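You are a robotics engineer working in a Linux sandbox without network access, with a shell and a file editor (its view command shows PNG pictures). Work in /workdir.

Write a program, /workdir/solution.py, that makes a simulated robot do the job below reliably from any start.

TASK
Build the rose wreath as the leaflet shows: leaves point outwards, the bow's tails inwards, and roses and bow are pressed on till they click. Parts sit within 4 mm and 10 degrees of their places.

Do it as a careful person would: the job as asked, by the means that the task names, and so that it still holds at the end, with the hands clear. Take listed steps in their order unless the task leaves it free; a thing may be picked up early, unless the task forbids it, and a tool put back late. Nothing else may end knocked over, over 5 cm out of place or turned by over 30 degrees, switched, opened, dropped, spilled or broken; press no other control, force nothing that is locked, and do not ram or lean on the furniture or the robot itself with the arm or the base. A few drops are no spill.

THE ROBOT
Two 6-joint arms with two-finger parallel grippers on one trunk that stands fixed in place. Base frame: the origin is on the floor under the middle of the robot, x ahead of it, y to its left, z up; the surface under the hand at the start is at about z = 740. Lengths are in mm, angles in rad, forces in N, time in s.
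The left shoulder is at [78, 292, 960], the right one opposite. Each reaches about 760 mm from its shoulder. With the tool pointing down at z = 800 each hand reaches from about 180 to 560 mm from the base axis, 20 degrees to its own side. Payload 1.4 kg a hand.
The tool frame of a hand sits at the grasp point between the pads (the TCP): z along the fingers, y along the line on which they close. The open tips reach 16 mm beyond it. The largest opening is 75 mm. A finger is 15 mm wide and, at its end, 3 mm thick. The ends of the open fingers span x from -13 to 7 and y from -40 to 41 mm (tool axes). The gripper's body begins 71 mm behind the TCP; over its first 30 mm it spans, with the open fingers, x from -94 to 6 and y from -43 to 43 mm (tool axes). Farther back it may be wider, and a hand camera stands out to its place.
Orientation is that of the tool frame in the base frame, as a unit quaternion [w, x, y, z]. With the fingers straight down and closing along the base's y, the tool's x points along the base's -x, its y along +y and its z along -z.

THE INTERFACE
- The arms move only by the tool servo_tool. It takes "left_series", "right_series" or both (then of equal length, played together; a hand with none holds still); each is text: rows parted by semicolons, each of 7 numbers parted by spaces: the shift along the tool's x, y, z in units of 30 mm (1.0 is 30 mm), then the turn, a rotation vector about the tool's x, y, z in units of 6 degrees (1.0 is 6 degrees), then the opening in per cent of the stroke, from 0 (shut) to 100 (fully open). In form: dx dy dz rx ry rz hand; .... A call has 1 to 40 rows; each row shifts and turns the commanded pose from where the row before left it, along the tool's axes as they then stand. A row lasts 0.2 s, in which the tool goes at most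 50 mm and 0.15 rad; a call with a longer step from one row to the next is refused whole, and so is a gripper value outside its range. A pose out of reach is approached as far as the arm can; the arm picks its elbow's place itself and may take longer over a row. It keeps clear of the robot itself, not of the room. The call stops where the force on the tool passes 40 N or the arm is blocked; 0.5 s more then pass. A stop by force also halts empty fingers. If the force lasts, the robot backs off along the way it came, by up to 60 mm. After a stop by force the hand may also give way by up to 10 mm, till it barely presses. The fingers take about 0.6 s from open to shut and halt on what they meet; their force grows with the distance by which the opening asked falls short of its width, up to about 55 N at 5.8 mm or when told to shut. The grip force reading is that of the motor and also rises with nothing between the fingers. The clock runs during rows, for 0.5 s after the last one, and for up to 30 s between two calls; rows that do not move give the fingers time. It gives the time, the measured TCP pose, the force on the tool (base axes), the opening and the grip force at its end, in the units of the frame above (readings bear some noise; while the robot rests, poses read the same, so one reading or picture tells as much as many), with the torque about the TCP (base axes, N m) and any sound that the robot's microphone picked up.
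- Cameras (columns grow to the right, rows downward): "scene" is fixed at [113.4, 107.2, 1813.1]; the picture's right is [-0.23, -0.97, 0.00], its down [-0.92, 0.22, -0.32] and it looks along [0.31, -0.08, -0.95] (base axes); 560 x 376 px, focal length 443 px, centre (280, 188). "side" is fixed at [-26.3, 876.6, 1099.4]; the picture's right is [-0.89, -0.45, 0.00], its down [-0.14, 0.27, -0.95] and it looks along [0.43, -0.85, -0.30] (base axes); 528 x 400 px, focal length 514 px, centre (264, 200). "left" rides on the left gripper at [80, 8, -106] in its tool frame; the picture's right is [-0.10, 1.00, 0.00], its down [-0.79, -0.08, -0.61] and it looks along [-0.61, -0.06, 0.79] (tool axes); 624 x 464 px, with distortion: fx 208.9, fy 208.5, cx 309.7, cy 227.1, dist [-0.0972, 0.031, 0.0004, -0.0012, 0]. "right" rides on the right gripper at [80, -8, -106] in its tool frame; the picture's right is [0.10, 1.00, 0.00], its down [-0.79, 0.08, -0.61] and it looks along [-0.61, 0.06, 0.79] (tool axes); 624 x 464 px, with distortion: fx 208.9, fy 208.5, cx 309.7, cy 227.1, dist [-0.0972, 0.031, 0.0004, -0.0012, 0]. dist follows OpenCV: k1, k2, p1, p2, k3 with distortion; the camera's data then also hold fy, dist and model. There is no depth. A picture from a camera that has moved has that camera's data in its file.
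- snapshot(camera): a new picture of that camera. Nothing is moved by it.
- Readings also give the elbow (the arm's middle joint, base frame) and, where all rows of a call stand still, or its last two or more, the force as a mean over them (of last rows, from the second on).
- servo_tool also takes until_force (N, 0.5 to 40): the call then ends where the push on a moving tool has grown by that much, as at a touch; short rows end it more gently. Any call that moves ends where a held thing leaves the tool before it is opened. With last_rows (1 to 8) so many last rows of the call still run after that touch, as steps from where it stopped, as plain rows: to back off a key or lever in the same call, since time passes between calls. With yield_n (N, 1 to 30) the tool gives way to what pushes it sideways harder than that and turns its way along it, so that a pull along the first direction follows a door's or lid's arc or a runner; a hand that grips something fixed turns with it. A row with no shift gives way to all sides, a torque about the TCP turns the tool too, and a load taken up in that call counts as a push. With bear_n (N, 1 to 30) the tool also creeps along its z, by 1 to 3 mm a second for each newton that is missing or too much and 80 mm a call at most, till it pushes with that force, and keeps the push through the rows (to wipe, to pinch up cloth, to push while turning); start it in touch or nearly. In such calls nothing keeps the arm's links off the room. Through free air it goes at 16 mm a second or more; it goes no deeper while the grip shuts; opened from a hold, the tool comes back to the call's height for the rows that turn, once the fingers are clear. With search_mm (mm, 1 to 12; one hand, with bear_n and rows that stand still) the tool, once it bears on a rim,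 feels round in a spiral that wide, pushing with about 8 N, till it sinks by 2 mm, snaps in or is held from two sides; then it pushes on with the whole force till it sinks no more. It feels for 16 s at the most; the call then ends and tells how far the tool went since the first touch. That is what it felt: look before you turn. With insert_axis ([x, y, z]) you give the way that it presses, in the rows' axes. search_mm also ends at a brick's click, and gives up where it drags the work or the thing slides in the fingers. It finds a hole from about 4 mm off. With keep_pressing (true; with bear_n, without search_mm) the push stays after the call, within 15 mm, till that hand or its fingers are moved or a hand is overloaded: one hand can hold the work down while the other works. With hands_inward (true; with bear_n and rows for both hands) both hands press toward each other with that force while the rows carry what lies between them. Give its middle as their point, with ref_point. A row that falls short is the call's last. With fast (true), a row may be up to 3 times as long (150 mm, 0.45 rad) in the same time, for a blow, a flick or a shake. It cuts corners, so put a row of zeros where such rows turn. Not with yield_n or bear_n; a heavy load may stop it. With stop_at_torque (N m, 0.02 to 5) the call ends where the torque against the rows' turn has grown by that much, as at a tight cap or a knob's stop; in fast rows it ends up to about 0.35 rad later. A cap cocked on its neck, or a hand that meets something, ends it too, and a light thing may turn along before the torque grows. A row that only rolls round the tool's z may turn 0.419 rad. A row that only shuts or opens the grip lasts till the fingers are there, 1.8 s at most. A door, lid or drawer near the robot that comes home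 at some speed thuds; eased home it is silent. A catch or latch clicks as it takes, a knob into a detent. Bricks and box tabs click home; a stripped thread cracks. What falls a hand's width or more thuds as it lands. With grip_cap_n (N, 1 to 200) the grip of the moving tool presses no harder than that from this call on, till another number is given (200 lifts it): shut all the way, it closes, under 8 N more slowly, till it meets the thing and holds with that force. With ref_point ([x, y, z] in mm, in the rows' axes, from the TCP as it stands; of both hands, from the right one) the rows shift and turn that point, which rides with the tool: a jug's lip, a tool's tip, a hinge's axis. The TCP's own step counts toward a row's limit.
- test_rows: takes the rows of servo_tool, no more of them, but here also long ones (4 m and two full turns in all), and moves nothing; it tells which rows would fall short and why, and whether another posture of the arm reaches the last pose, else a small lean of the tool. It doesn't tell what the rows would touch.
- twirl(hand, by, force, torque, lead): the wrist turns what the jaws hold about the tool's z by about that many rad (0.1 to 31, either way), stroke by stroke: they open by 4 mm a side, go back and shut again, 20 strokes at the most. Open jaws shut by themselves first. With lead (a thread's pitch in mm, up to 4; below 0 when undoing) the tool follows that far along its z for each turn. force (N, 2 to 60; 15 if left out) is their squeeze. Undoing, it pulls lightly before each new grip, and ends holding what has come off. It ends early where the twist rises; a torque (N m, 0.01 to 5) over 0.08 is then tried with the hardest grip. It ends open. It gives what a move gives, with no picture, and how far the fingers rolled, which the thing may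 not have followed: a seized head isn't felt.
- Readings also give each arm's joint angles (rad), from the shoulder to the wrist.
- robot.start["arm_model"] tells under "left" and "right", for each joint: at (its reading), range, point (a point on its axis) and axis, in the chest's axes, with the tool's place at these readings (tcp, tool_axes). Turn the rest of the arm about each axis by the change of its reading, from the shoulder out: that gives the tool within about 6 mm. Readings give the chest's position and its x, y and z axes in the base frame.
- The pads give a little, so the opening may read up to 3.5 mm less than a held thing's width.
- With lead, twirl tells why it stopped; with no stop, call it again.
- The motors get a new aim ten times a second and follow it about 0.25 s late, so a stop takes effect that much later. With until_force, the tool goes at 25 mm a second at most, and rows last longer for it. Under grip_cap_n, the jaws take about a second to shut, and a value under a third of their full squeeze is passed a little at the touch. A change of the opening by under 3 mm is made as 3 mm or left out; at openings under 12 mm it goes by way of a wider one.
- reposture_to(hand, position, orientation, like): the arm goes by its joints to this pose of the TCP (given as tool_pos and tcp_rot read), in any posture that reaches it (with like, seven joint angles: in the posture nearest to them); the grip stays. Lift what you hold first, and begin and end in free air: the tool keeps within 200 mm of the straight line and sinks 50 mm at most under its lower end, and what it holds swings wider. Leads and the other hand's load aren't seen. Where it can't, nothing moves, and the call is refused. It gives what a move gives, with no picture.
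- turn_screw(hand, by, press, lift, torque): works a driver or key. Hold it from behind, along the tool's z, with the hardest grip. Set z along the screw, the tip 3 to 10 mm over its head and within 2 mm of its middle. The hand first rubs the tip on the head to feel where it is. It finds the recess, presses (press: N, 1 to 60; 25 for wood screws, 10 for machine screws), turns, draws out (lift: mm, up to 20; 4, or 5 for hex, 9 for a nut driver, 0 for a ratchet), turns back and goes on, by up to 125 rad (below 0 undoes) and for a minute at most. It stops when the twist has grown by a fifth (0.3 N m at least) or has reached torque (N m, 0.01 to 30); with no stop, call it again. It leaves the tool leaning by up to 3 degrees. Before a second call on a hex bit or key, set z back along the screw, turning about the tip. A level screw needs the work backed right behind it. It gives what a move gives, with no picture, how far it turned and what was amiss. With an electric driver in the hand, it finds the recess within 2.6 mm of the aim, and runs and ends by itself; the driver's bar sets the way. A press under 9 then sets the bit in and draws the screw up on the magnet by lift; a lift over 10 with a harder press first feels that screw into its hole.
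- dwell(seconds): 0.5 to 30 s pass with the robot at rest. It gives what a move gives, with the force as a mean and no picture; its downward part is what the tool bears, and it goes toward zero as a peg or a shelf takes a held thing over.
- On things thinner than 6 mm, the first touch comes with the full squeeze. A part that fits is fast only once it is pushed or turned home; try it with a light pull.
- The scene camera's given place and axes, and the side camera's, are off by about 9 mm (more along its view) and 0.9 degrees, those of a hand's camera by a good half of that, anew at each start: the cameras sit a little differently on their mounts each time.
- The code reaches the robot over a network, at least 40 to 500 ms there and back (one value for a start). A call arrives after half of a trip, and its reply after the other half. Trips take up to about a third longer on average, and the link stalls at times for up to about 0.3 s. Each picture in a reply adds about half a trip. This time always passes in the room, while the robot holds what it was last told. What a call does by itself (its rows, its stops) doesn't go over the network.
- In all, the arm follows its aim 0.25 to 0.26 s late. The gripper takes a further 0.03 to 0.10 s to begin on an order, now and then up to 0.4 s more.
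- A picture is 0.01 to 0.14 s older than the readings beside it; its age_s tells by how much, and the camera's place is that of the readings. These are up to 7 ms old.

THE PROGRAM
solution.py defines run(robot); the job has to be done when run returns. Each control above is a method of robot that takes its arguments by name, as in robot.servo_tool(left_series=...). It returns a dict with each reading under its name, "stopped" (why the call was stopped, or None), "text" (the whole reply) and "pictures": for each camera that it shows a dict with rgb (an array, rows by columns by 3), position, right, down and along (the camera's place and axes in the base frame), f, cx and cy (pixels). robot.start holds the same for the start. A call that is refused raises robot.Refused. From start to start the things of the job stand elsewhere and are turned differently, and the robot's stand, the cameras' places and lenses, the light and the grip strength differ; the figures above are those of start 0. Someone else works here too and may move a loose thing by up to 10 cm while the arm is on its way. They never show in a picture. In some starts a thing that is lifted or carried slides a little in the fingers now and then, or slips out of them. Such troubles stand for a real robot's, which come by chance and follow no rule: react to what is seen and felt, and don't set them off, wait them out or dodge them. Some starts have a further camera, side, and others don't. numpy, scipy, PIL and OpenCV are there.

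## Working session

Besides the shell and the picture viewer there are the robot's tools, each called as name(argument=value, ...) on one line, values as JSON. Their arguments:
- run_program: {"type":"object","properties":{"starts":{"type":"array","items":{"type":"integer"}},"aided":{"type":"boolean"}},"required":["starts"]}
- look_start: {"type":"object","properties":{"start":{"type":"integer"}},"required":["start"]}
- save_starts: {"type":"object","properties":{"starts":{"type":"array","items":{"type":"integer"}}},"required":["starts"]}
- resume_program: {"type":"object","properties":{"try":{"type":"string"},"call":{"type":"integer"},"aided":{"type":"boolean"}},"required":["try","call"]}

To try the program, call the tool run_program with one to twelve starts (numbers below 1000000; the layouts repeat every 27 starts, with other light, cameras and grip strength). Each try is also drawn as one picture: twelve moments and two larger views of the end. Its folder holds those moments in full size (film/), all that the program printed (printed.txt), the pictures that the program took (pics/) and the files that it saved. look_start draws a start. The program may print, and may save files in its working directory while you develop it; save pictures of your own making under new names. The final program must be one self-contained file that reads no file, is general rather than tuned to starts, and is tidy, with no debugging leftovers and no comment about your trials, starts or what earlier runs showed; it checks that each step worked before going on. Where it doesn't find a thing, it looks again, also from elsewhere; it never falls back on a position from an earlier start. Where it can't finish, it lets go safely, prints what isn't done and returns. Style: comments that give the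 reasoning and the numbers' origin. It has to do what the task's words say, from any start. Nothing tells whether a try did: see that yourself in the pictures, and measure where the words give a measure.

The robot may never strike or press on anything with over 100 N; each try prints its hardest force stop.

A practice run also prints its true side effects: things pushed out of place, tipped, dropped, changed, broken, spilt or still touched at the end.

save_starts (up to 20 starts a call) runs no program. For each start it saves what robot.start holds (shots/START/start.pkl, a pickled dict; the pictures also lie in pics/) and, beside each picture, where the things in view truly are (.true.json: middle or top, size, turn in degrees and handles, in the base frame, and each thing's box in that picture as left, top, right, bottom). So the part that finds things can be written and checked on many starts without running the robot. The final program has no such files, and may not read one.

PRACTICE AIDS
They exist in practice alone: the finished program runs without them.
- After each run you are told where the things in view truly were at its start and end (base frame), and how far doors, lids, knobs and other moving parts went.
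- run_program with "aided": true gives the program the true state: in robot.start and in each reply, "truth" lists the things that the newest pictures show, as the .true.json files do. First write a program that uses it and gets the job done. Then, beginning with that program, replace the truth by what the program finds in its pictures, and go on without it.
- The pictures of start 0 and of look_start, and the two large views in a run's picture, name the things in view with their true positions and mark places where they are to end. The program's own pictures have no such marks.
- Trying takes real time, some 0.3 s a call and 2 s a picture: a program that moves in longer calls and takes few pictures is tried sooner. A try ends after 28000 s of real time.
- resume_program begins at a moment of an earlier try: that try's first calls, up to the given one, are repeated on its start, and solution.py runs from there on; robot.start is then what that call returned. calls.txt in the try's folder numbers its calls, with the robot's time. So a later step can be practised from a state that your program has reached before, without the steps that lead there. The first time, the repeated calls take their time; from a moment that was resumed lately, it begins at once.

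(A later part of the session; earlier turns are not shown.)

```bash
cd /workdir && cat src/d_shapes.py src/e_calib.py src/f_space.py
```

```text
# ---------------------------------------------------------------- the things

def prism(material, *layers):
    """A closed mesh over convex polygons with equally many corners."""
    n, points, faces = len(layers[0]), np.vstack(layers).astype(float), []
    top = len(points) - n
    for low in range(0, top, n):
        for i in range(n):
            a, b = low + i, low + (i + 1) % n
            faces += [[a, b, b + n], [a, b + n, a + n]]
    for i in range(1, n - 1):
        faces += [[0, i + 1, i], [top, top + i, top + i + 1]]
    faces = np.array(faces)
    outward = (np.cross(points[faces[:, 0]], points[faces[:, 1]]) * points[faces[:, 2]]).sum() > 0
    return material, points, faces if outward else faces[:, ::-1]


def at_height(points, z):
    return np.c_[np.array(points), np.full(len(points), z)]


def circle(radius, z, corners=12, middle=(0, 0)):
    angles = np.arange(corners) * 2 * np.pi / corners
    return at_height(np.c_[np.cos(angles), np.sin(angles)] * radius + middle, z)


def block(material, low, high):
    corners = [[low[0], low[1]], [high[0], low[1]], [high[0], high[1]], [low[0], high[1]]]
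    return prism(material, at_height(corners, low[2]), at_height(corners, high[2]))


def polar(radius, degrees, ahead=0.0):
    return (rot_z(degrees * DEG) @ [radius, ahead, 0])[:2]


# All sizes were measured from close pictures of the parts.  An arc's frame is at the middle of the ring, on the
# underside, with the arc across its x: the dovetail is at -45 degrees, the socket at +45.
RING_IN, RING_OUT, RING_MID, RING_TOP = 63.0, 97.2, 80.0, 13.6
PEG_TOP, SLOT_RADIUS, TAB = 21.6, 87.0, 11.3
PEGS = {"looped": [0.0], "plain": [-23.1, 23.1]}
SLOTS = {"looped": [-28.2, 28.2], "plain": [0.0]}
BOARD_HALF = np.array([130.2, 115.3])


def arc_pieces(kind):
    depth, pieces = 11.9, []
    rims = [[polar(np.sqrt(r * r - depth ** 2), 45, -depth)] + [polar(r, a) for a in (21.6, 8.6, -8.3, -21.2, -45)]
            for r in (RING_IN, RING_OUT)]
    for i in range(5):
        (near, far), ends = rims[0][i:i + 2], [np.arctan2(y, x) / DEG for x, y in rims[1][i:i + 2]]
        corners = [near] + [polar(RING_OUT, a) for a in np.linspace(*ends, 5)] + [far]
        pieces.append(prism("green", at_height(corners, 0), at_height(corners, RING_TOP)))

    def dovetail(chamfer, z):
        neck, head, length = 5.0 - chamfer, 8.5 - 1.5 * chamfer, 12.2 - chamfer
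        return at_height([polar(RING_MID + u, -45, -v) for u, v in ((-neck, 0), (neck, 0), (head, length), (-head, length))], z)

    pieces.append(prism("green", dovetail(1, 0), dovetail(0, 1.5), dovetail(0, RING_TOP - 1.5), dovetail(1, RING_TOP)))
    for side, radius, rim in ((-1, RING_IN, rims[0]), (1, RING_OUT, rims[1])):
        jaw = [polar(radius, 45), polar(RING_MID + side * 5.65, 45), polar(RING_MID + side * 9.55, 45, -depth), rim[0]]
        pieces.append(prism("green", at_height(jaw, 0), at_height(jaw, RING_TOP)))
    for angle in PEGS[kind]:
        layers = ((2.85, RING_TOP), (2.85, PEG_TOP - 1), (1.85, PEG_TOP))
        pieces.append(prism("brass", *(circle(r, z, 12, polar(RING_MID, angle)) for r, z in layers)))
    for angle in SLOTS[kind]:
        corners = [polar(SLOT_RADIUS + 1.75 * u, angle, 3.55 * v) for u, v in ((-1, -1), (1, -1), (1, 1), (-1, 1))]
        pieces.append(("dark", at_height(corners, RING_TOP + 0.02), [[0, 1, 2], [0, 2, 3]]))
    if kind == "looped":
        turn = np.linspace(-2.7, 2.7, 15)
        pieces.append(sheet("red", [at_height(np.c_[113 + 17 * np.cos(turn), 11.2 * np.sin(turn)], z) for z in (5, 12)]))
    return pieces


def sheet(material, grid):
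    """An open mesh over a grid of points."""
    rows, columns = np.shape(grid)[:2]
    corners = [i * columns + j for i in range(rows - 1) for j in range(columns - 1)]
    faces = [face for a in corners for face in ([a, a + columns, a + columns + 1], [a, a + columns + 1, a + 1])]
    return material, np.reshape(grid, (-1, 3)), faces


def leaf_pieces():
    """The frame is where the tab meets the collar, z up the stem and x towards the blades' tips."""
    pieces = [block("black", [-1.2, -2.95, -TAB], [1.2, 2.95, 0]), block("black", [-1.5, -3.45, 0], [1.5, 3.45, 8.5])]
    s = np.array([0, 0.08, 0.2, 0.34, 0.5, 0.66, 0.8, 0.92, 1])
    half = 9.39 * np.abs(np.sin(np.pi * s ** 0.85)) ** 0.83 + np.where(s == 0, 1.5, 0.15)
    rib = 7.49 + 27.25 * s - 16.24 * s * s + 1.59 * s * (1 - s) * (1 - 2 * s)
    blade = np.stack([np.c_[48.16 * s, k * half - 4 * s * (1 - s), rib + 0.14 * abs(k) * half] for k in (-1, 0, 1)], 1)
    blade = blade @ rot_z(0.32).T + [-1.07, 1.66, 0]
    return pieces + [sheet("green", blade * [1, side, 1]) for side in (-1, 1)]


def rose_pieces(colour):
    """The frame is at the mouth of the socket, z up through the flower."""
    profile = ((12.9, 7.6), (17.0, 15), (22.5, 19.3), (17.9, 27), (12.3, 30))
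    return [prism("green", circle(13.1, 0, 20), circle(13.1, 7.6, 20)), prism(colour, *(circle(r, z, 20) for r, z in profile))]


def bow_pieces():
    """The frame is at the mouth of the socket, z up, the tails towards -x."""
    knot = [(-6.8, 8), (-9.7, 18), (-6.8, 27), (0, 28), (6.8, 27), (9.7, 18), (6.8, 8)]
    loop = [(3, 16.8), (24.9, 8.4), (29.3, 11.1), (31.3, 16.5), (29.3, 22.7), (24.9, 25.8)]
    tail = [(-5.6, 2.9, 13.7, 4.6), (-18.4, 9.3, 13.6, 5.8), (-32.2, 16.2, 9.6, 7.3), (-46, 23, 13, 8.7)]
    pieces = [prism("red", circle(12.9, 0, 20), circle(12.9, 8, 20)), prism("red", *([[x, y, z] for x, z in knot] for y in (-7, 7)))]
    for side in (-1, 1):
        pieces.append(prism("red", *([[k * (3.4 + 0.276 * y), side * y, z] for y, z in loop] for k in (-1, 1))))
        pieces.append(sheet("red", [[[x + 0.42 * k * w, side * (y + 0.92 * k * w), z] for k in (-1, 1)] for x, y, z, w in tail]))
    return pieces


SHAPES = {"looped": Shape(arc_pieces("looped")), "plain": Shape(arc_pieces("plain")), "leaf": Shape(leaf_pieces(), 1.5),
          "orange": Shape(rose_pieces("orange")), "white": Shape(rose_pieces("white")), "bow": Shape(bow_pieces())}
BOARD = Shape([block("grey", [*-BOARD_HALF, 0], [*BOARD_HALF, BOARD_TOP - TABLE])], spacing=6)


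def finger_piece(side):
    """One finger of a shut gripper in the tool frame: at each z its back, front, inner face and outer rib."""
    layers = ((12.8, -3.9, 6.6, 0.0, 2.8), (4, -13.2, 6.1, 0.1, 4.4), (-20, -34.3, 8.2, 1.3, 8.1),
              (-45, -56.2, 6.4, 2.8, 21.0), (-63.7, -94.4, 9.1, 3.1, 24.1))
    return prism("black", *(at_height(np.array([[back, inner], [front, inner], [front, outer], [back, inner + 2]]) * [1, side], z)
                            for z, back, front, inner, outer in layers))


def fingers(width):
    return [(material, points + [0, side * width / 2, 0], faces)
            for side in (-1, 1) for material, points, faces in [finger_piece(side)]]


@functools.lru_cache(maxsize=8)
def hand_shape(width):
    """What a hand hides in a picture: the fingers, the rail and the body."""
    half = max(50, width / 2 + 27)
    return Shape(fingers(width) + [block("black", [-95, -half, -85], [10, half, -57]),
                                   block("black", [-80, -35, -200], [-10, 35, -85])], spacing=50)
# ---------------------------------------------------------------- calibration

def find_board(view, low, high, turns, cell=3.0):
    """The place and turn, within bounds, at which a board best covers the grey in a picture."""
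    reach = 190
    xs, ys = np.meshgrid(*(np.arange(a - reach, b + reach, cell) for a, b in zip(low, high)), indexing="ij")
    points = np.dstack([xs, ys, np.full(xs.shape, BOARD_TOP - 2)])
    pixels, seen = view.sees(points)
    grey, wood = view.like(["grey", "wood"], pixels)
    signed = ((grey - wood) * seen).astype(np.float32)
    span = np.arange(-reach, reach, cell)
    u, v = np.meshgrid(span, span, indexing="ij")
    best = (-np.inf,)
    for turn in turns:
        out = (np.abs(np.dstack([u, v]) @ rot_z(turn)[:2, :2]) - BOARD_HALF).max(2)
        kernel = np.where(np.abs(out) < 24, -np.sign(out), 0.2 * (out < 0)).astype(np.float32)
        score = cv2.matchTemplate(signed, kernel, cv2.TM_CCORR) / np.abs(kernel).sum()
        i, j = np.unravel_index(score.argmax(), score.shape)
        best = max(best, (score[i, j], low[0] + i * cell, low[1] + j * cell, turn))
    return best[0], np.array(best[1:])


def lying(place, z=TABLE):
    return pose(rot_z(place[2]), [place[0], place[1], z])


def on_top(points):
    """A board's side is too dark to tell from its shadow: only the top's edges are trusted."""
    return points[:, 2] > 13.5


class Calibration:
    """Learns the arms' errors, and the places of the two boards, from every picture that shows a board's edges."""

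    NOISE = loose(0.25, 0.0012)  # of one camera pose, beyond what the errors of Arm explain

    # Postures that spread each joint widely: whether the camera aims between the boards or at the arm's own one,
    # its distance, and the tool's roll, outward lean and sideways lean.  All keep the hand 120 mm above the table.
    POSTURES = ((0, 340, 0, 0.25, 0), (0, 290, 1.5, 0.45, 0.2), (0, 330, 0.7, 0.1, -0.3), (0, 260, -0.6, 0.55, 0.1),
                (0, 330, -1.5, 0.2, 0.3), (1, 300, -0.8, 0.3, -0.25), (1, 250, 0.1, 0.1, 0), (1, 330, 1.3, 0.5, 0.15))

    def __init__(self, arms, boards):
        self.arms, self.boards, self.first = arms, np.array(boards), np.array(boards)
        self.sights, self.seats = [], []

    def add(self, view, board, T, H, noise=0.0):
        """Note that a picture shows a board (or, with None, something lying flat) at the pose T."""
        weight = H @ np.linalg.inv(np.eye(6) + (self.NOISE + noise) @ H)
        self.sights.append((self.arms.index(view.arm), view.q, view.slack, board, inv(view.T) @ T, weight))

    def glance(self, view):
        """A rough sight of each board, which can be had while the errors are still several degrees."""
        for board, place in enumerate(self.boards):
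            score, found = find_board(view, place[:2] - 66, place[:2] + 66, place[2] + np.arange(-9, 10, 1.5) * DEG)
            if score > 0.2:
                T = lying(found)
                H = self.information(view, T)
                M = freedoms(T, view.T[:3, 3])
                self.add(view, board, T, H, M @ loose([3, 3, 25], [0.1, 0.1, 0.02]) @ M.T)

    def information(self, view, T):
        points, moves, _, _, lengths, free = match(view, BOARD, T, 2)
        J = np.c_[moves, np.cross(points - view.T[:3, 3], moves)]
        return J.T @ (J * (0.01 * np.minimum(lengths, 6) * free)[:, None])

    def measure(self, view, reaches=(5, 3, 2)):
        for board, place in enumerate(self.boards):
            guess = Guess(BOARD, lying(place), loose(reaches[0], 0.004 * reaches[0]), [view], view.T[:3, 3], on_top)
            H = fit([guess], reaches)
            if guess.share > 0.35 and guess.met[0] > 60:
                self.add(view, board, guess.T, H)

    def measure_fingers(self, arm, views):
        """Where the camera sits on the hand, from the outline of the open fingers."""
        bare = [View(view.picture, arm.eye) for view in views]
        guess = Guess(Shape(fingers(views[0].width)), np.eye(4), loose(4, 0.008), bare, arm.eye[:3, 3], lambda points: points[:, 2] > -48)
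        H = fit([guess], (12, 8, 5, 3, 2, 2))
        if guess.share > 0.5:
            weight = H @ np.linalg.inv(np.eye(6) + loose(0.15, 0.001) @ H)
            self.seats.append((self.arms.index(arm), inv(guess.T) @ arm.eye, weight))

    def solve(self, rounds=2):
        """Robust least squares over both arms' errors and the boards' places."""
        usual = np.r_[Arm.USUAL, Arm.USUAL, self.first.ravel()]
        spread = np.r_[Arm.SPREAD, Arm.SPREAD, [20, 20, 0.05] * 2]
        for _ in range(rounds):
            x = np.r_[self.arms[0].errors, self.arms[1].errors, self.boards.ravel()]
            H, g = np.diag(spread ** -2.0), (usual - x) / spread ** 2
            self.misses = []  #DEV
            for number, q, slack, board, seen, weight in self.sights:
                camera, moves = self.arms[number].camera(q, slack)
                T = lying(self.boards[board])
                miss = twist(camera @ seen, T, camera[:3, 3])
                J = np.zeros((6, len(x)))
                J[:, 30 * number:30 * number + 30] = moves
                J[:, 60 + 3 * board:63 + 3 * board] = -freedoms(T, camera[:3, 3])[:, [0, 1, 5]]
                self.misses.append(miss @ weight @ miss)  #DEV
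                weight = weight / (1 + miss @ weight @ miss / 12)
                H, g = H + J.T @ weight @ J, g + J.T @ weight @ miss
            for number, eye, weight in self.seats:
                now, own = self.arms[number].eye, slice(30 * number + 24, 30 * number + 30)
                J = freedoms(now, now[:3, 3])
                H[own, own] += J.T @ weight @ J
                g[own] += J.T @ weight @ twist(now, eye, now[:3, 3])
            x = x + np.linalg.solve(H, g)
            self.arms[0].errors, self.arms[1].errors, self.boards = x[:30], x[30:60], x[60:].reshape(2, 3)

    def place(self, view):
        view.T = view.arm.camera(view.q, view.slack)[0]
        view.hidden[:] = 0
        view.hidden = view.behind([(hand_shape(round(view.width)), view.T @ inv(view.arm.eye))]).hidden

    def start(self, views):
        for arm in self.arms:
            self.measure_fingers(arm, [view for view in views if view.arm is arm][:4])
        self.solve()
        for view in views:
            self.place(view)
        for reaches in (None, None, (16, 12, 8, 5), (8, 5, 3, 2), (3, 2, 2)):
            self.sights = []
            for view in views:
                if reaches:
                    self.measure(view, reaches)
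                else:
                    self.glance(view)
            self.solve(6)
            for view in views:
                self.place(view)
# ---------------------------------------------------------------- room to move

def stack(R, p):
    """Poses from stacks of rotations and places."""
    T = np.zeros(np.broadcast_shapes(np.shape(R)[:-2], np.shape(p)[:-1]) + (4, 4))
    T[..., :3, :3], T[..., :3, 3], T[..., 3, 3] = R, p, 1
    return T


def spread_out(T, points):
    """The same points carried by each pose of a stack."""
    return points.astype(np.float32) @ T[:, :3, :3].transpose(0, 2, 1).astype(np.float32) + T[:, None, :3, 3].astype(np.float32)


def grid(*axes):
    return np.stack(np.meshgrid(*axes, indexing="ij"), -1).reshape(-1, len(axes))


def finger_back(z):
    """The tool's x at a finger's sloping back; its straight front is at 7 and its end at z = 16."""
    return np.interp(z, [-64, -45, -20, 4, 16], [-94.5, -56.5, -34.5, -13.5, -7])


def finger_points(depths, spacing):
    """Points on both faces of both fingers of a shut gripper."""
    return np.array([[x, side * y, z] for z in depths for side in (-1, 1)
                     for x in np.linspace(finger_back(z), 7, int((7 - finger_back(z)) / spacing) + 2)
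                     for y in (0.01, np.interp(z, [-64, -45, -20, 4, 16], [24, 21, 8, 4.5, 3]))])


TIPS = finger_points((16, 12, 7, 1, -5, -11), 5)
PLATES = finger_points((-21, -33, -45, -55, -64), 14)
BODY = np.vstack([grid(np.linspace(-94, 6, 8), np.linspace(-45, 45, 7), [-72]),  # the rail
                  *(circle(radius, z, 14, (-44, 0)) for radius, z in ((45, -95), (32, -115), (50, -138), (62, -160), (62, -195))),
                  grid(np.linspace(0, 70, 6), [0], [-111]),  # the camera's rod, and its cube of 24 mm
                  grid([-12, 12], [-20, 0, 20], [-12, 12]) @ rot_y(-0.66).T + [87.3, 0, -115.5]])
WRIST = np.array([-44.0, 0, -166])  # a motor stands out from here, away from the robot
# Balls that hold a hand, for keeping the two arms apart: x, y, z and radius.
BALLS = np.array([[0, 0, 0, 42], [-25, 0, -42, 62], [-44, 0, -85, 70], [*WRIST, 70], [35, 0, -111, 25], [87, 0, -115, 28]])


def arm_balls(arm, q):
    tool, joints, axes = arm.kin.chain(q)
    joints[1:4] -= np.outer((joints[1:4] - joints[0]) @ axes[1], axes[1])
    across = np.cross(UP, unit(joints[3] - joints[0]))
    over = unit(np.cross(joints[3] - joints[2], across))  # the forearm runs above the line of its joints
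    motor = apply(tool, WRIST) + 65 * unit(np.cross(tool[:3, 2], across))
    links = np.vstack([np.linspace(joints[1], joints[2], 5), np.linspace(joints[2], joints[3], 6) + 25 * over, joints[3], motor])
    return np.vstack([apply(tool, BALLS[:, :3]), links]), np.r_[BALLS[:, 3], np.full(len(links), 52)]


def apart(first, second):
    """The gap between two sets of balls."""
    return (np.linalg.norm(first[0][:, None] - second[0], axis=2) - first[1][:, None] - second[1]).min()


class Heights:
    """The height of whatever stands on each spot of the table."""

    CELL, CORNER, SIZE = 2.0, np.array([60.0, -820.0]), np.array([450, 820])

    def __init__(self, top=None, table=None):
        self.top = np.full(self.SIZE, TABLE, np.float32) if top is None else top
        self.table = table  # which spots are within the table's edges
        self.grown = {}

    def cells(self, points):
        return tuple(np.clip(((points[..., i] - self.CORNER[i]) / self.CELL + 0.5).astype(int), 0, self.SIZE[i] - 1) for i in (0, 1))

    def within(self, point, radius):
        return np.linalg.norm(np.moveaxis(np.indices(self.SIZE), 0, 2) * self.CELL + self.CORNER - point[:2], axis=2) < radius

    def including(self, things):
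        top = self.top.copy()
        for shape, T in things:
            points = apply(T, shape.surface)
            np.maximum.at(top, self.cells(points), points[:, 2])
        return Heights(np.maximum(top, cv2.medianBlur(top, 3)), self.table)

    def under(self, points, radius=0):
        """The greatest height within a radius of each point."""
        size = 2 * round(radius / self.CELL) + 1
        if size not in self.grown:
            self.grown[size] = cv2.dilate(self.top, cv2.getStructuringElement(cv2.MORPH_ELLIPSE, (size, size)))
        return self.grown[size][self.cells(points)]

    def room(self, places, level):
        """How far from each place the top stays at a level."""
        flat = (np.abs(self.top - level) < 1) & self.table
        return self.CELL * cv2.distanceTransform(flat.astype(np.uint8), cv2.DIST_L2, 5)[self.cells(places)]

    def clears(self, T, points, beside, above, widths=None):
        """For each pose, whether these points keep their distances; widths opens points on the fingers."""
        world = spread_out(T, points)
        if widths is not None:
            world += np.sign(points[:, 1:2]).astype(np.float32) * (T[:, None, :3, 1] * np.reshape(widths, (-1, 1, 1)) / 2).astype(np.float32)
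        return (world[..., 2] - self.under(world, beside)).min(1, initial=np.inf) > above

    def free(self, T, widths, beside=0, above=0):
        """For each tool pose, whether the hand touches nothing; the distances add to the least ones."""
        motor = spread_out(T, WRIST[None])[:, 0] + 60 * unit([1, 0, 0] - T[:, :3, 2] * T[:, :1, 2])
        widths, free = np.broadcast_to(widths, len(T)), motor[:, 2] - self.under(motor, 56) > 45
        for points, side, top, opens in ((TIPS, 2, 1, True), (BODY, 8, 4, False), (PLATES, 8, 3, True)):
            free[free] = self.clears(T[free], points, side + beside, top + above, widths[free] if opens else None)
        return free
```

```bash
cd /workdir && cat src/fa_find.py src/g_grasps.py
```

```text
# ---------------------------------------------------------------- finding the parts

ARCS, ROSES = ("looped", "plain"), ("orange", "white")
NAMES = {"looped": "looped arc", "plain": "plain arc", "leaf": "leaf", "orange": "orange rose", "white": "white rose", "bow": "bow"}
FOUND, SURE = 0.53, 0.63  # qualities of a find: the right part and pose get 0.6 to 0.85, anything else 0.55 at most
STOCK = {"looped": 1, "plain": 3, "bow": 1, "orange": 3, "white": 3, "leaf": 5}
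# The tilts about its y, in degrees, in which a part stays on a flat top or (the leaf, upright) in a slot.
RESTS = {"looped": [0], "plain": [0], "bow": [0], "leaf": [34, 34, 0], "orange": [0, 64, 180], "white": [0, 64, 180]}


def resting(shape, R, places, ground):
    """Poses with these turns, their middles over these places, lowered onto the ground."""
    T = stack(R, at_height(places, 0)) @ pose(None, -shape.middle)
    world = spread_out(T, shape.sparse)
    slotted = (shape is SHAPES["leaf"]) & (T[:, 2, 2] > 0.98)  # only a slot keeps a leaf upright
    T[:, 2, 3] += np.where(slotted, ground.under(T[:, :3, 3]) - T[:, 2, 3], (ground.under(world) - world[..., 2]).max(1))
    return T


def best_views(views, point, count):
    """The pictures that show a point largest, and from different sides."""
    views = [view for view in views if view.sees(point + circle(12, 0, 4))[1].all()]
    offsets = np.array([view.T[:3, 3] - point for view in views]).reshape(-1, 3)
    worth, chosen = np.array([view.focal[0] for view in views]) / np.linalg.norm(offsets, axis=1), []
    for _ in range(min(count, len(views))):
        chosen.append(worth.argmax())
        worth *= ramp(np.linalg.norm(unit(offsets) - unit(offsets[chosen[-1]]), axis=1), -0.2, 0.7)
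        worth[chosen] = 0
    return [views[i] for i in chosen]


def cover(shape, views, point, blur):
    """A function that rates many poses at once, in pictures blurred by so many mm.

    Half is for the shape lying on its colours, and half for their ending where it does, in twelve directions."""
    corners, ways, layers = thin(shape.vertices[np.unique(shape.faces[shape.painted])], 6), circle(1, 0)[:, :2].astype(np.float32), []
    for view in views:
        scale = view.focal[0] / np.linalg.norm(view.T[:3, 3] - point)
        either = np.max([view.paint(name) for name in shape.spots], 0)
        # One piece of a thing may hide another, so any of its colours counts for something; hidden pixels tell nothing.
        images = [either] + [cv2.addWeighted(either, 0.6, view.paint(name), 0.4, 0) for name in shape.spots]
        images = [cv2.GaussianBlur(np.where(view.hidden, np.uint8(110), image), (0, 0), max(0.3, blur * scale)) for image in images]
        layers.append((view, images, ways * ((1 + blur) * scale + 0.7)))

    def score(T):
        total = 0
        for view, (either, *images), steps in layers:
            local = inv(view.T) @ T
            total += sum(sample(image, view.pixels(spread_out(local, points))).sum(1) for image, points in zip(images, shape.spots.values())) / 70
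            pixels = view.pixels(spread_out(local, corners)).astype(np.float32)
            ends = np.take_along_axis(pixels, (ways @ pixels.transpose(0, 2, 1)).argmax(2)[..., None], 1)
            total += (sample(either, ends - steps) - sample(either, ends + steps)).mean(1)
        return total / (2 * 255 * len(views))

    return score


def search(kinds, point, reach, views, ground, hints=()):
    """The part that best explains the pictures near a point: its quality from 0 to 1, its kind and its pose.

    Random poses are scored by the colours under them, the best are bred for a few rounds, and the last ones are fitted."""
    rng, shape, count = np.random.default_rng(1), SHAPES[kinds[-1]], 1800
    tilts = np.outer(rng.choice(RESTS[kinds[0]], count) * DEG, [0, 1, 0])
    leans = rng.normal(size=(count, 3)) * rng.choice([0, 0, 0.2, 0.3 if kinds[0] in ARCS else 0.8], (count, 1))
    R = Rotation.from_rotvec(np.outer(rng.uniform(0, 2 * np.pi, count), UP)) * Rotation.from_rotvec(leans) * Rotation.from_rotvec(tilts)
    T = resting(shape, R.as_matrix(), point[:2] + rng.uniform(-reach, reach, (count, 2)), ground)
    keys = np.array([[0, 0, 0], [0, 0, 30]]) if kinds[0] in ROSES else thin(shape.sparse, 30)
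    size = np.linalg.norm(shape.sparse - shape.middle, axis=1).mean()
    for step, kept in ((4, 20), (3, 14), (2.2, 10), (1.5, 7), (1, 6), (0, 5)):
        scores = cover(shape, views, point, 0.7 * step)(T)
        lowered = resting(shape, T[:, :3, :3], spread_out(T, shape.middle[None])[:, 0, :2], ground)
        scores -= np.minimum(0.008 * np.abs(T - lowered)[:, 2, 3], 0.04 if kinds[0] == "leaf" else 0.2)
        places, tilts, best = spread_out(T, keys), np.arccos(np.clip(T[:, 2, 2], -1, 1)), []
        for _ in range(kept):
            best.append(scores.argmax())
            # The survivors are to differ from each other, in their tilts too.
            scores -= np.linalg.norm(places - places[best[-1]], axis=2).mean(1) < 9
            scores -= (np.abs(tilts - tilts[best[-1]]) < 0.5) * (0.2 if kinds[0] in ROSES else 0.02)
        T = T[best]
        if step:
            moves = rng.normal(size=(kept, 50, 6)) * step * np.r_[1, 1, 0.7, 0.8 / size, 0.8 / size, 1.2 / size]
            moves[:, 0] = 0
            middles = spread_out(T, shape.middle[None])
            R = Rotation.from_rotvec(moves[..., 3:].reshape(-1, 3)).as_matrix().reshape(kept, -1, 3, 3) @ T[:, None, :3, :3]
            T = stack(R, middles + moves[..., :3]).reshape(-1, 4, 4) @ pose(None, -shape.middle)
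            if kinds[0] in ARCS:  # an arc may also slide along its ring
                T = T @ stack(Rotation.from_rotvec(np.outer(rng.permutation(moves[..., 0].ravel()) / 35 * moves.any(2).ravel(), UP)).as_matrix(), 0 * UP)
    sharp, found = cover(shape, views, point, 0), []
    T = T[sharp(T) > sharp(T).max() - (0.25 if kinds[0] in ROSES else 0.08)]
    for kind in kinds:
        guesses = [Guess(SHAPES[kind], start, loose(3, 3 / size), views[:4]) for start in [*T, *hints]]
        for guess in guesses:
            fit([guess], (6, 4, 3, 2, 2), [loose(0.7, 0.002)] * len(guess.views))
        qualities = np.sqrt([guess.share for guess in guesses] * np.maximum(sharp(np.array([guess.T for guess in guesses])), 0))
        found.append((qualities.max(), guesses[qualities.argmax()], kind))
        search.last = [(round(float(q), 2), kind[0], round(np.arccos(min(g.T[2, 2], 1)) / DEG)) for q, g in zip(qualities, guesses)]  #DEV
    # Two kinds of arc differ only in pegs, slots and loop: the right one has more of its outline on edges.
    _, guess, kind = max(found, key=lambda each: each[1].met.sum())
    return max(each[0] for each in found), kind, guess.T


class Colours:
    """For each spot of the table, how well the pictures agree that something of each colour lies on it."""

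    def __init__(self, views, ground):
        self.spots = grid(np.arange(130, 860, 5), np.arange(-700, 760, 5)).reshape(146, -1, 2)
        level = ground.under(self.spots)
        points = np.array([np.dstack([self.spots, np.minimum(level, BOARD_TOP) + height]) for height in (7, 14, 21)])
        totals, weights = np.zeros(points.shape[:3] + (len(PAINTS),)), np.full(points.shape[:3], 0.15)
        for view in views:
            pixels, seen = view.sees(points)
            weight = seen * view.focal[0] / np.linalg.norm(points - view.T[:3, 3], axis=3)
            totals += weight[..., None] * sample(np.dstack([view.paint(name) for name in PAINTS]), pixels) / 255
            weights += weight
        self.maps = ramp((totals / weights[..., None]).max(0), 0.2, 1) * ((level < BOARD_TOP + 10) & ground.table[ground.cells(self.spots)])[..., None]

    def erase(self, points, radius):
        near = np.zeros(self.spots.shape[:2], np.uint8)
        for x, y in ((points[:, :2] - self.spots[0, 0]) / 5).round().astype(int).tolist():
            cv2.circle(near, (y, x), round(radius / 5), 1, -1)
        self.maps[near > 0] = 0

    def peak(self, paint, size):
        heat = cv2.GaussianBlur(self.maps[..., PAINTS.index(paint)], (0, 0), size / 5)
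        return heat.max(), self.spots[np.unravel_index(heat.argmax(), heat.shape)]


def map_table(views, boards):
    """The heights of the boards and of all tall things: whatever no picture sees the bare top through."""
    ground = Heights().including([(BOARD, lying(place)) for place in boards])
    step, levels = 5, np.arange(0, 330, 15)
    spots = ground.CORNER + ground.CELL * np.moveaxis(np.indices(ground.SIZE // step), 0, 2) * step
    points = np.array([np.dstack([spots, np.full(spots.shape[:2], TABLE + level)]) for level in levels], np.float32)
    empty = np.zeros(points.shape[:3], np.uint8)
    for view in views:
        bare = np.uint8(255) * (view.paint("wood") > 128)
        for place in boards:
            BOARD.draw(view, lying(place), bare, value=255)
        pixels, seen = view.sees(points)
        empty += seen & (sample(cv2.erode(bare, np.ones((3, 3))), pixels) > 128)
    _, labels, sizes, _ = cv2.connectedComponentsWithStats(cv2.morphologyEx(empty[0], cv2.MORPH_OPEN, np.ones((3, 3))), connectivity=4)
    table = cv2.fillConvexPoly(np.zeros_like(empty[0]), cv2.convexHull(cv2.findNonZero(np.uint8(labels == 1 + sizes[1:, -1].argmax()))), 1)
    tall = np.cumprod(empty == 0, 0).sum(0).astype(np.float32) * levels[1] * table
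    tall[spots[..., 0] < boards[:, 0].min() - BOARD_HALF[0] - 40] = 0
    # The parts' own blobs are lower and narrower than this; they are found and mapped one by one.
    tall = cv2.morphologyEx(tall * (tall > 50), cv2.MORPH_OPEN, np.ones((3, 3)))
    # Wood-coloured print lets a picture see through a thing, so dents are filled.
    tall = cv2.dilate(np.where(tall > 0, cv2.morphologyEx(tall, cv2.MORPH_CLOSE, np.ones((1, 25))), 0), np.ones((3, 3)))
    spread = [cv2.resize(image, tuple(ground.SIZE[::-1]), interpolation=cv2.INTER_NEAREST) for image in (tall, table)]
    return Heights(np.maximum(ground.top, TABLE + spread[0]).astype(np.float32), spread[1] > 0)


def find_parts(views, ground, known, missing, closer, add):
    """Look in the pictures for the missing parts, beside the known things; the big ones come first.

    known and missing give the present lists, closer takes near pictures of a point, and add notes a find."""
    colours = Colours(views, ground)
    for doubtful, (kinds, paint, size) in itertools.product((False, True), (
            (ARCS, "green", 20), (["bow"], "red", 12), (["orange"], "orange", 11), (["white"], "white", 11), (["leaf"], "green", 10))):
        left = copy.deepcopy(colours)
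        for _ in range(sum(kind in kinds for kind in missing()) + 3):
            if not set(kinds) & set(missing()):
                break
            for shape, T in known():
                left.erase(apply(T, shape.sparse), 8)
            heat, spot = left.peak(paint, size)
            if heat < (0.12 if kinds is not ARCS else 0.3):
                break
            point = np.r_[spot, ground.under(spot) + 13]
            left.erase(point[None], 2 * size)
            things, some = [(shape, T) for shape, T in known() if np.linalg.norm(apply(T, shape.middle) - point) < 190], []
            with contextlib.suppress(Trouble):
                some = [view.behind(things) for view in (closer(point, 3) if doubtful else best_views(views, point, 5))]
            quality, kind, T = search(kinds, point, 35 if kinds is ARCS else 16, some, ground.including(things)) if len(some) > 1 else (0, None, None)
            say("  find", kind, spot, "heat %.2f quality %.2f" % (heat, quality), "close" * doubtful, getattr(search, "last", 0))  #DEV
            mark(some * doubtful, "find %.2f" % quality, (kind, T))  #DEV
            if quality > (FOUND if doubtful else SURE) and kind in missing():
                add(kind, T)
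# ---------------------------------------------------------------- grasps

APPROACH = 38.0  # the straight run along the fingers before a grasp and after a release


def grips(kind):
    """Pairs of faces that the fingers can close on: middle, direction, width, cost, and whether the part can be fitted so."""
    across = [rot_z(angle)[:, 0] for angle in np.arange(0, 180, 15) * DEG]
    if kind in ROSES:
        return [([0, 0, 20], [1, 0, 0], 44, 0, True), ([0, 0, 4], [1, 0, 0], 26, 0.8, False)]
    if kind == "leaf":
        return [([24, 0, 17.3], [0, 1, 0], 37.2, 0, True), ([0, 0, 0], [0, 1, 0], 6.9, 1.5, False), ([0, 0, -4], [1, 0, 0], 3, 2, False)] + \
               [([25, 12 * side, 18], unit(np.array([-0.25, -0.2 * side, 1])), 3, 2, False) for side in (-1, 1)]
    if kind == "bow":
        return [([0, 0, 20], [1, 0, 0], 19, 0.2, True), ([0, 0, 18], [0, 1, 0], 62.6, 0, True)] + \
               [([0, 0, 4], way, 26, 1.5, False) for way in across[::2]]
    return [([*polar(RING_MID, angle), 9.5], rot_z(angle * DEG)[:, 0], 34.6, abs(angle) / 30, True) for angle in (0, -15, 15, -29, 29)] + \
           [([*polar(RING_MID, angle), 18.5], way, 5.7, 2.5, False) for angle in PEGS[kind] for way in across]


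class Grasps:
    """All the ways to hold one kind of part, as tool poses in the part's frame."""

    DEPTHS = {5: 0.0, 8: 0.05, 11: 0.25, 13: 0.6}  # the tool's z at the contact, and the cost of so little overlap
    # A grasp may be askew, for a part that is hard to reach: the part then lines up as the fingers close.
    SKEWS = [np.zeros(3)] + [rot_y(way) @ [angle * DEG, 0, 0] for angle in (12, 24) for way in np.arange(0, 360, 60) * DEG]

    def __init__(self, kind):
        self.points = thin(SHAPES[kind].surface, 2.5).astype(np.float32)
        # A rose is the same at every turn about its axis.
        self.turns = np.array([pose(rot_z(angle * DEG)) for angle in range(0, 360, 15 if kind in ROSES else 360)])
        rounds = np.array([rot_y(angle) @ rot_z(flip) for angle in np.arange(0, 360, 7.5) * DEG for flip in (0, np.pi)])
        columns = []
        for grip, (middle, way, width, cost, fits) in enumerate(grips(kind)):
            frame = Rotation.align_vectors([way], [[0, 1, 0]])[0].as_matrix()
            for depth, shallow in self.DEPTHS.items():
                straight = stack(frame @ rounds, middle) @ pose(None, [0, 0, -depth])
                for skew in self.SKEWS[:1 if cost > 2 else None]:
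                    angle = np.linalg.norm(skew)
                    tools = stack(frame @ rot(skew) @ rounds, middle) @ pose(None, [0, 0, -depth])
                    numbers = width, cost + shallow + angle / (6 * DEG), fits and angle < 0.3, grip
                    columns.append((tools.astype(np.float32), straight.astype(np.float32), *(np.full(len(rounds), x) for x in numbers)))
        self.tools, self.held, self.widths, self.costs, self.fits, self.grip = (np.concatenate(column) for column in zip(*columns))
        self.needs, self.skewed = np.full(len(self.tools), -1.0), (self.tools != self.held).any((1, 2))

    def span(self, tools, beside):
        """How far from the middle the part reaches between the fingers; endless if it meets the body."""
        local = (self.points - tools[:, None, :3, 3]) @ tools[:, :3, :3]
        x, y, z = np.moveaxis(local, -1, 0)
        between_fingers = (z < 16 + beside) & (x < 7 + beside) & (x > finger_back(z) - beside)
        return np.where(z.min(1) < -55, np.inf, (np.abs(y) * between_fingers).max(1))

    def opening(self, chosen):
        """The opening that each grasp needs; endless where the fingers would close on something else."""
        unknown = np.unique(chosen[self.needs[chosen] < 0])
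        for some in np.array_split(unknown, len(unknown) // 200 + 1):
            wide = 2 * self.span(self.tools[some], 3.0)
            sound = (2 * self.span(self.held[some], 0.5) < self.widths[some] + 4) & (wide < 67)
            self.needs[some] = np.where(sound, np.minimum(wide + 14, 75), np.inf)
        return self.needs[chosen]


grasps_of = functools.lru_cache(Grasps)


def effort(arm, T, width, least):
    """What it costs an arm to work at each tool pose; endless if a joint has less room than the least."""
    costs = np.full(len(T), np.inf)
    likely = np.flatnonzero((T[:, 2, 2] < -0.5) & (T[:, 2, 3] + 16 * T[:, 2, 2] - np.abs(T[:, 2, 1]) * (width / 2 + 3) > TABLE - 3))
    if len(likely):
        room = np.minimum(arm.room(T[likely]), arm.room(T[likely] @ pose(None, [0, 0, -APPROACH])))
        # The joints' jitter grows as the arm nears a stop or stretches out.
        costs[likely] = np.where(room > least, 5 * np.maximum(0.2 - room, 0) + 15 * np.maximum(0.06 - room, 0) + 2 * (1 + T[likely, 2, 2]), np.inf)
    return costs


def hindrance(T, opening, width, heights, give):
    """What the things around add to that, when the hand comes in along its fingers and shuts them; give is taken off the margins."""
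    back = [T @ pose(None, [0, 0, -APPROACH * share]) for share in (0.3, 0.65, 1)]
    good = np.isfinite(opening)
    for poses, widths in ((T, opening), (T, width), *((poses, opening) for poses in back)):
        good[good] = heights.free(poses[good], widths[good], -give, -1.5 * give)
    roomy = good.copy()
    roomy[good] = heights.free(T[good], opening[good], 4, 1.5) & heights.free(back[0][good], opening[good], 4, 3)
    return np.where(good, 0.8 * ~roomy, np.inf)


def takes(arm, grasps, P, chosen, tools, heights, least=-0.04, extra=None):
    """For each pose of a part and each chosen grasp: the least cost over the part's turns, and the tool pose that has it.

    Where an extra cost for each pair is given, only the cheapest pair of all is sure to be worked out."""
    T = (P[:, None, None] @ grasps.turns @ tools[:, None]).astype(np.float32)
    shape, T = T.shape[:3], T.reshape(-1, 4, 4)
    numbers = np.broadcast_to(chosen[:, None], shape).ravel()
    bounds = effort(arm, T, grasps.widths[numbers], least) + (0 if extra is None else np.repeat(extra.ravel(), shape[2]))
    order, costs = np.argsort(bounds)[:np.isfinite(bounds).sum()], np.full(len(T), np.inf)
    for begin in range(0, len(order), 500):
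        some = order[begin:begin + 500]
        if extra is not None and costs.min() <= bounds[some[0]]:
            break
        # A part never lies in the fingers quite as planned, which is what the margins were for.
        costs[some] = bounds[some] + hindrance(T[some], grasps.opening(numbers[some]), grasps.widths[numbers[some]], heights, 2 if arm.load else 0)
    best = costs.reshape(shape).argmin(2) + shape[2] * np.arange(shape[0] * shape[1]).reshape(shape[:2])
    return costs[best], T[best].astype(float)


def varied(tools, costs, count):
    """The cheapest of each bunch of grasps that point alike."""
    order, cell = np.argsort(costs)[:np.isfinite(costs).sum()], 0.15
    while len(order) > count:
        features = np.c_[tools[order, :3, 2] / cell, tools[order, :3, 0] / 1.2, tools[order, :3, 3] / (150 * cell)]
        order, cell = order[np.sort(np.unique(features.round(), axis=0, return_index=True)[1])], cell * 1.3
        if cell > 1:
            break
    return order[:count]


class Planner:
    """Works out the next move for one loose part: to a seat, or to a spot from which it can be brought there."""

    DETOUR = 3.0  # the cost of putting a part down and taking it up again

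    def __init__(self, arms, part, seats, direct, heights, reserved, spots):
        """seats holds, for each way to fit the part, the poses that it goes through; direct tells whether it is due.

        reserved is heights with the wreath's place filled, and spots are places to put it down, each with a cost."""
        self.arms, self.part, self.seats, self.direct = arms, part, seats, direct
        self.heights, self.reserved, self.spots, self.grasps = heights, reserved, spots, grasps_of(part.kind)

    def seating(self, arm, chosen, tools):
        costs, T = takes(arm, self.grasps, np.concatenate(self.seats), chosen, tools, self.heights, 0.03 if arm.load else 0.12)
        costs, T = (each.reshape(self.seats.shape[:2] + each.shape[1:]) for each in (costs, T))
        return np.where(self.grasps.fits[chosen], costs.mean(1), np.inf), T[:, -1]

    def onward(self, P):
        """What it will cost to go on from each pose."""
        grasps, best = self.grasps, np.full(len(P), np.inf)
        plain = np.flatnonzero(grasps.fits & (grasps.costs < 0.55))
        for arm in self.arms:
            rest = self.seating(arm, plain, grasps.held[plain])[0].min(0) + grasps.costs[plain]
            some = varied(grasps.tools[plain], rest, 20)
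            if len(some):
                costs, _ = takes(arm, grasps, P, plain[some], grasps.tools[plain[some]], self.heights, 0.05)
                best = np.minimum(best, (costs + rest[some]).min(1))
        # Where one more detour is needed, nearer and more upright is better.
        distance = np.linalg.norm(P[:, :2, 3] - self.seats[:, -1, :2, 3].mean(0), axis=1)
        return np.minimum(best, 1.5 * self.DETOUR + distance / 100 + 2 * (1 - P[:, 2, 2]))

    def releases(self):
        """Poses in which the part may be let go, and what each costs; it may lean, as long as it falls the right way."""
        kind, poses, costs = self.part.kind, [], []
        tilts = [0, 64] if kind in ROSES and self.part.T[2, 2] < 0.9 else RESTS[kind][:1]
        for tilt in tilts:
            yaws = np.arange(0, 360, 360 if kind in ROSES and not tilt else 30) * DEG
            R = np.tile([rot_z(yaw) for yaw in yaws], (len(self.spots), 1, 1))
            spots = np.repeat(self.spots, len(yaws), 0)
            P = resting(self.part.shape, R @ rot_y(tilt * DEG), spots[:, :2], self.heights)
            under = self.reserved.under(spread_out(P, self.part.shape.sparse), 8)
            flat = (np.ptp(under, axis=1) < 1) & (under[:, 0] < BOARD_TOP + 1)
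            R, spots, onward = R[flat], spots[flat], self.onward(P[flat]) + spots[flat, 2]
            for lean in [(0, 0), (0, 18), (0, -18), (18, 0), (-18, 0)]:
                poses.append(resting(self.part.shape, R @ rot(np.r_[lean, 0] * DEG) @ rot_y(tilt * DEG), spots[:, :2], self.heights))
                costs.append(self.DETOUR + onward + 1.2 * any(lean))
        return pose(None, 1.5 * UP) @ np.concatenate(poses), np.concatenate(costs)

    def deliver(self, arm, chosen, tools, spent):
        """The cheapest end for any of some grasps: the cost, the grasp's place in the list, the tool's pose and the seat's number."""
        best = (np.inf, None, None, None)
        if self.direct:
            costs, T = self.seating(arm, chosen, tools)
            seat, i = np.unravel_index((costs + spent).argmin(), costs.shape)
            best = (costs[seat, i] + spent[i], i, T[seat, i], seat)
        if best[0] > spent.min() + self.DETOUR + 0.5 and len(self.releases[1]):
            some = varied(tools, spent, 36)
            costs, T = takes(arm, self.grasps, self.releases[0], chosen[some], tools[some], self.heights, 0, self.releases[1][:, None] + spent[some])
            spot, i = np.unravel_index(costs.argmin(), costs.shape)
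            best = min(best, (costs[spot, i], some[i], T[spot, i], None), key=lambda each: each[0])
        return best

    def plan(self):
        """The cost of the whole move, the arm, the grasp and the tool's pose at the part; awkward grasps are only tried in need."""
        grasps, best = self.grasps, (np.inf, None, None, None)
        slotted = self.part.kind == "leaf" and self.part.T[2, 2] > 0.98
        for low, high in ((0, 0.7), (0.7, 2.4), (2.4, 9)):
            if best[0] < low + self.DETOUR + 1:
                break
            chosen, options = np.flatnonzero((grasps.costs >= low) & (grasps.costs < high) & ~(grasps.skewed & slotted)), []
            for arm in self.arms:
                (costs,), (T,) = takes(arm, grasps, self.part.T[None], chosen, grasps.tools[chosen], self.heights)
                spent = costs + grasps.costs[chosen] + 1.5 * np.array([(arm.side, grasps.grip[i]) in self.part.failed for i in chosen])
                good = varied(grasps.tools[chosen], spent, 250)
                options += [(spent[good].min(), arm, chosen[good], spent[good], T[good])] if len(good) else []
            for least, arm, numbers, spent, T in sorted(options, key=lambda option: option[0]):
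                if least < best[0]:
                    cost, i, _, _ = self.deliver(arm, numbers, grasps.held[numbers], spent)
                    best = (cost, arm, numbers[i], T[i]) if cost < best[0] else best
        return best
```

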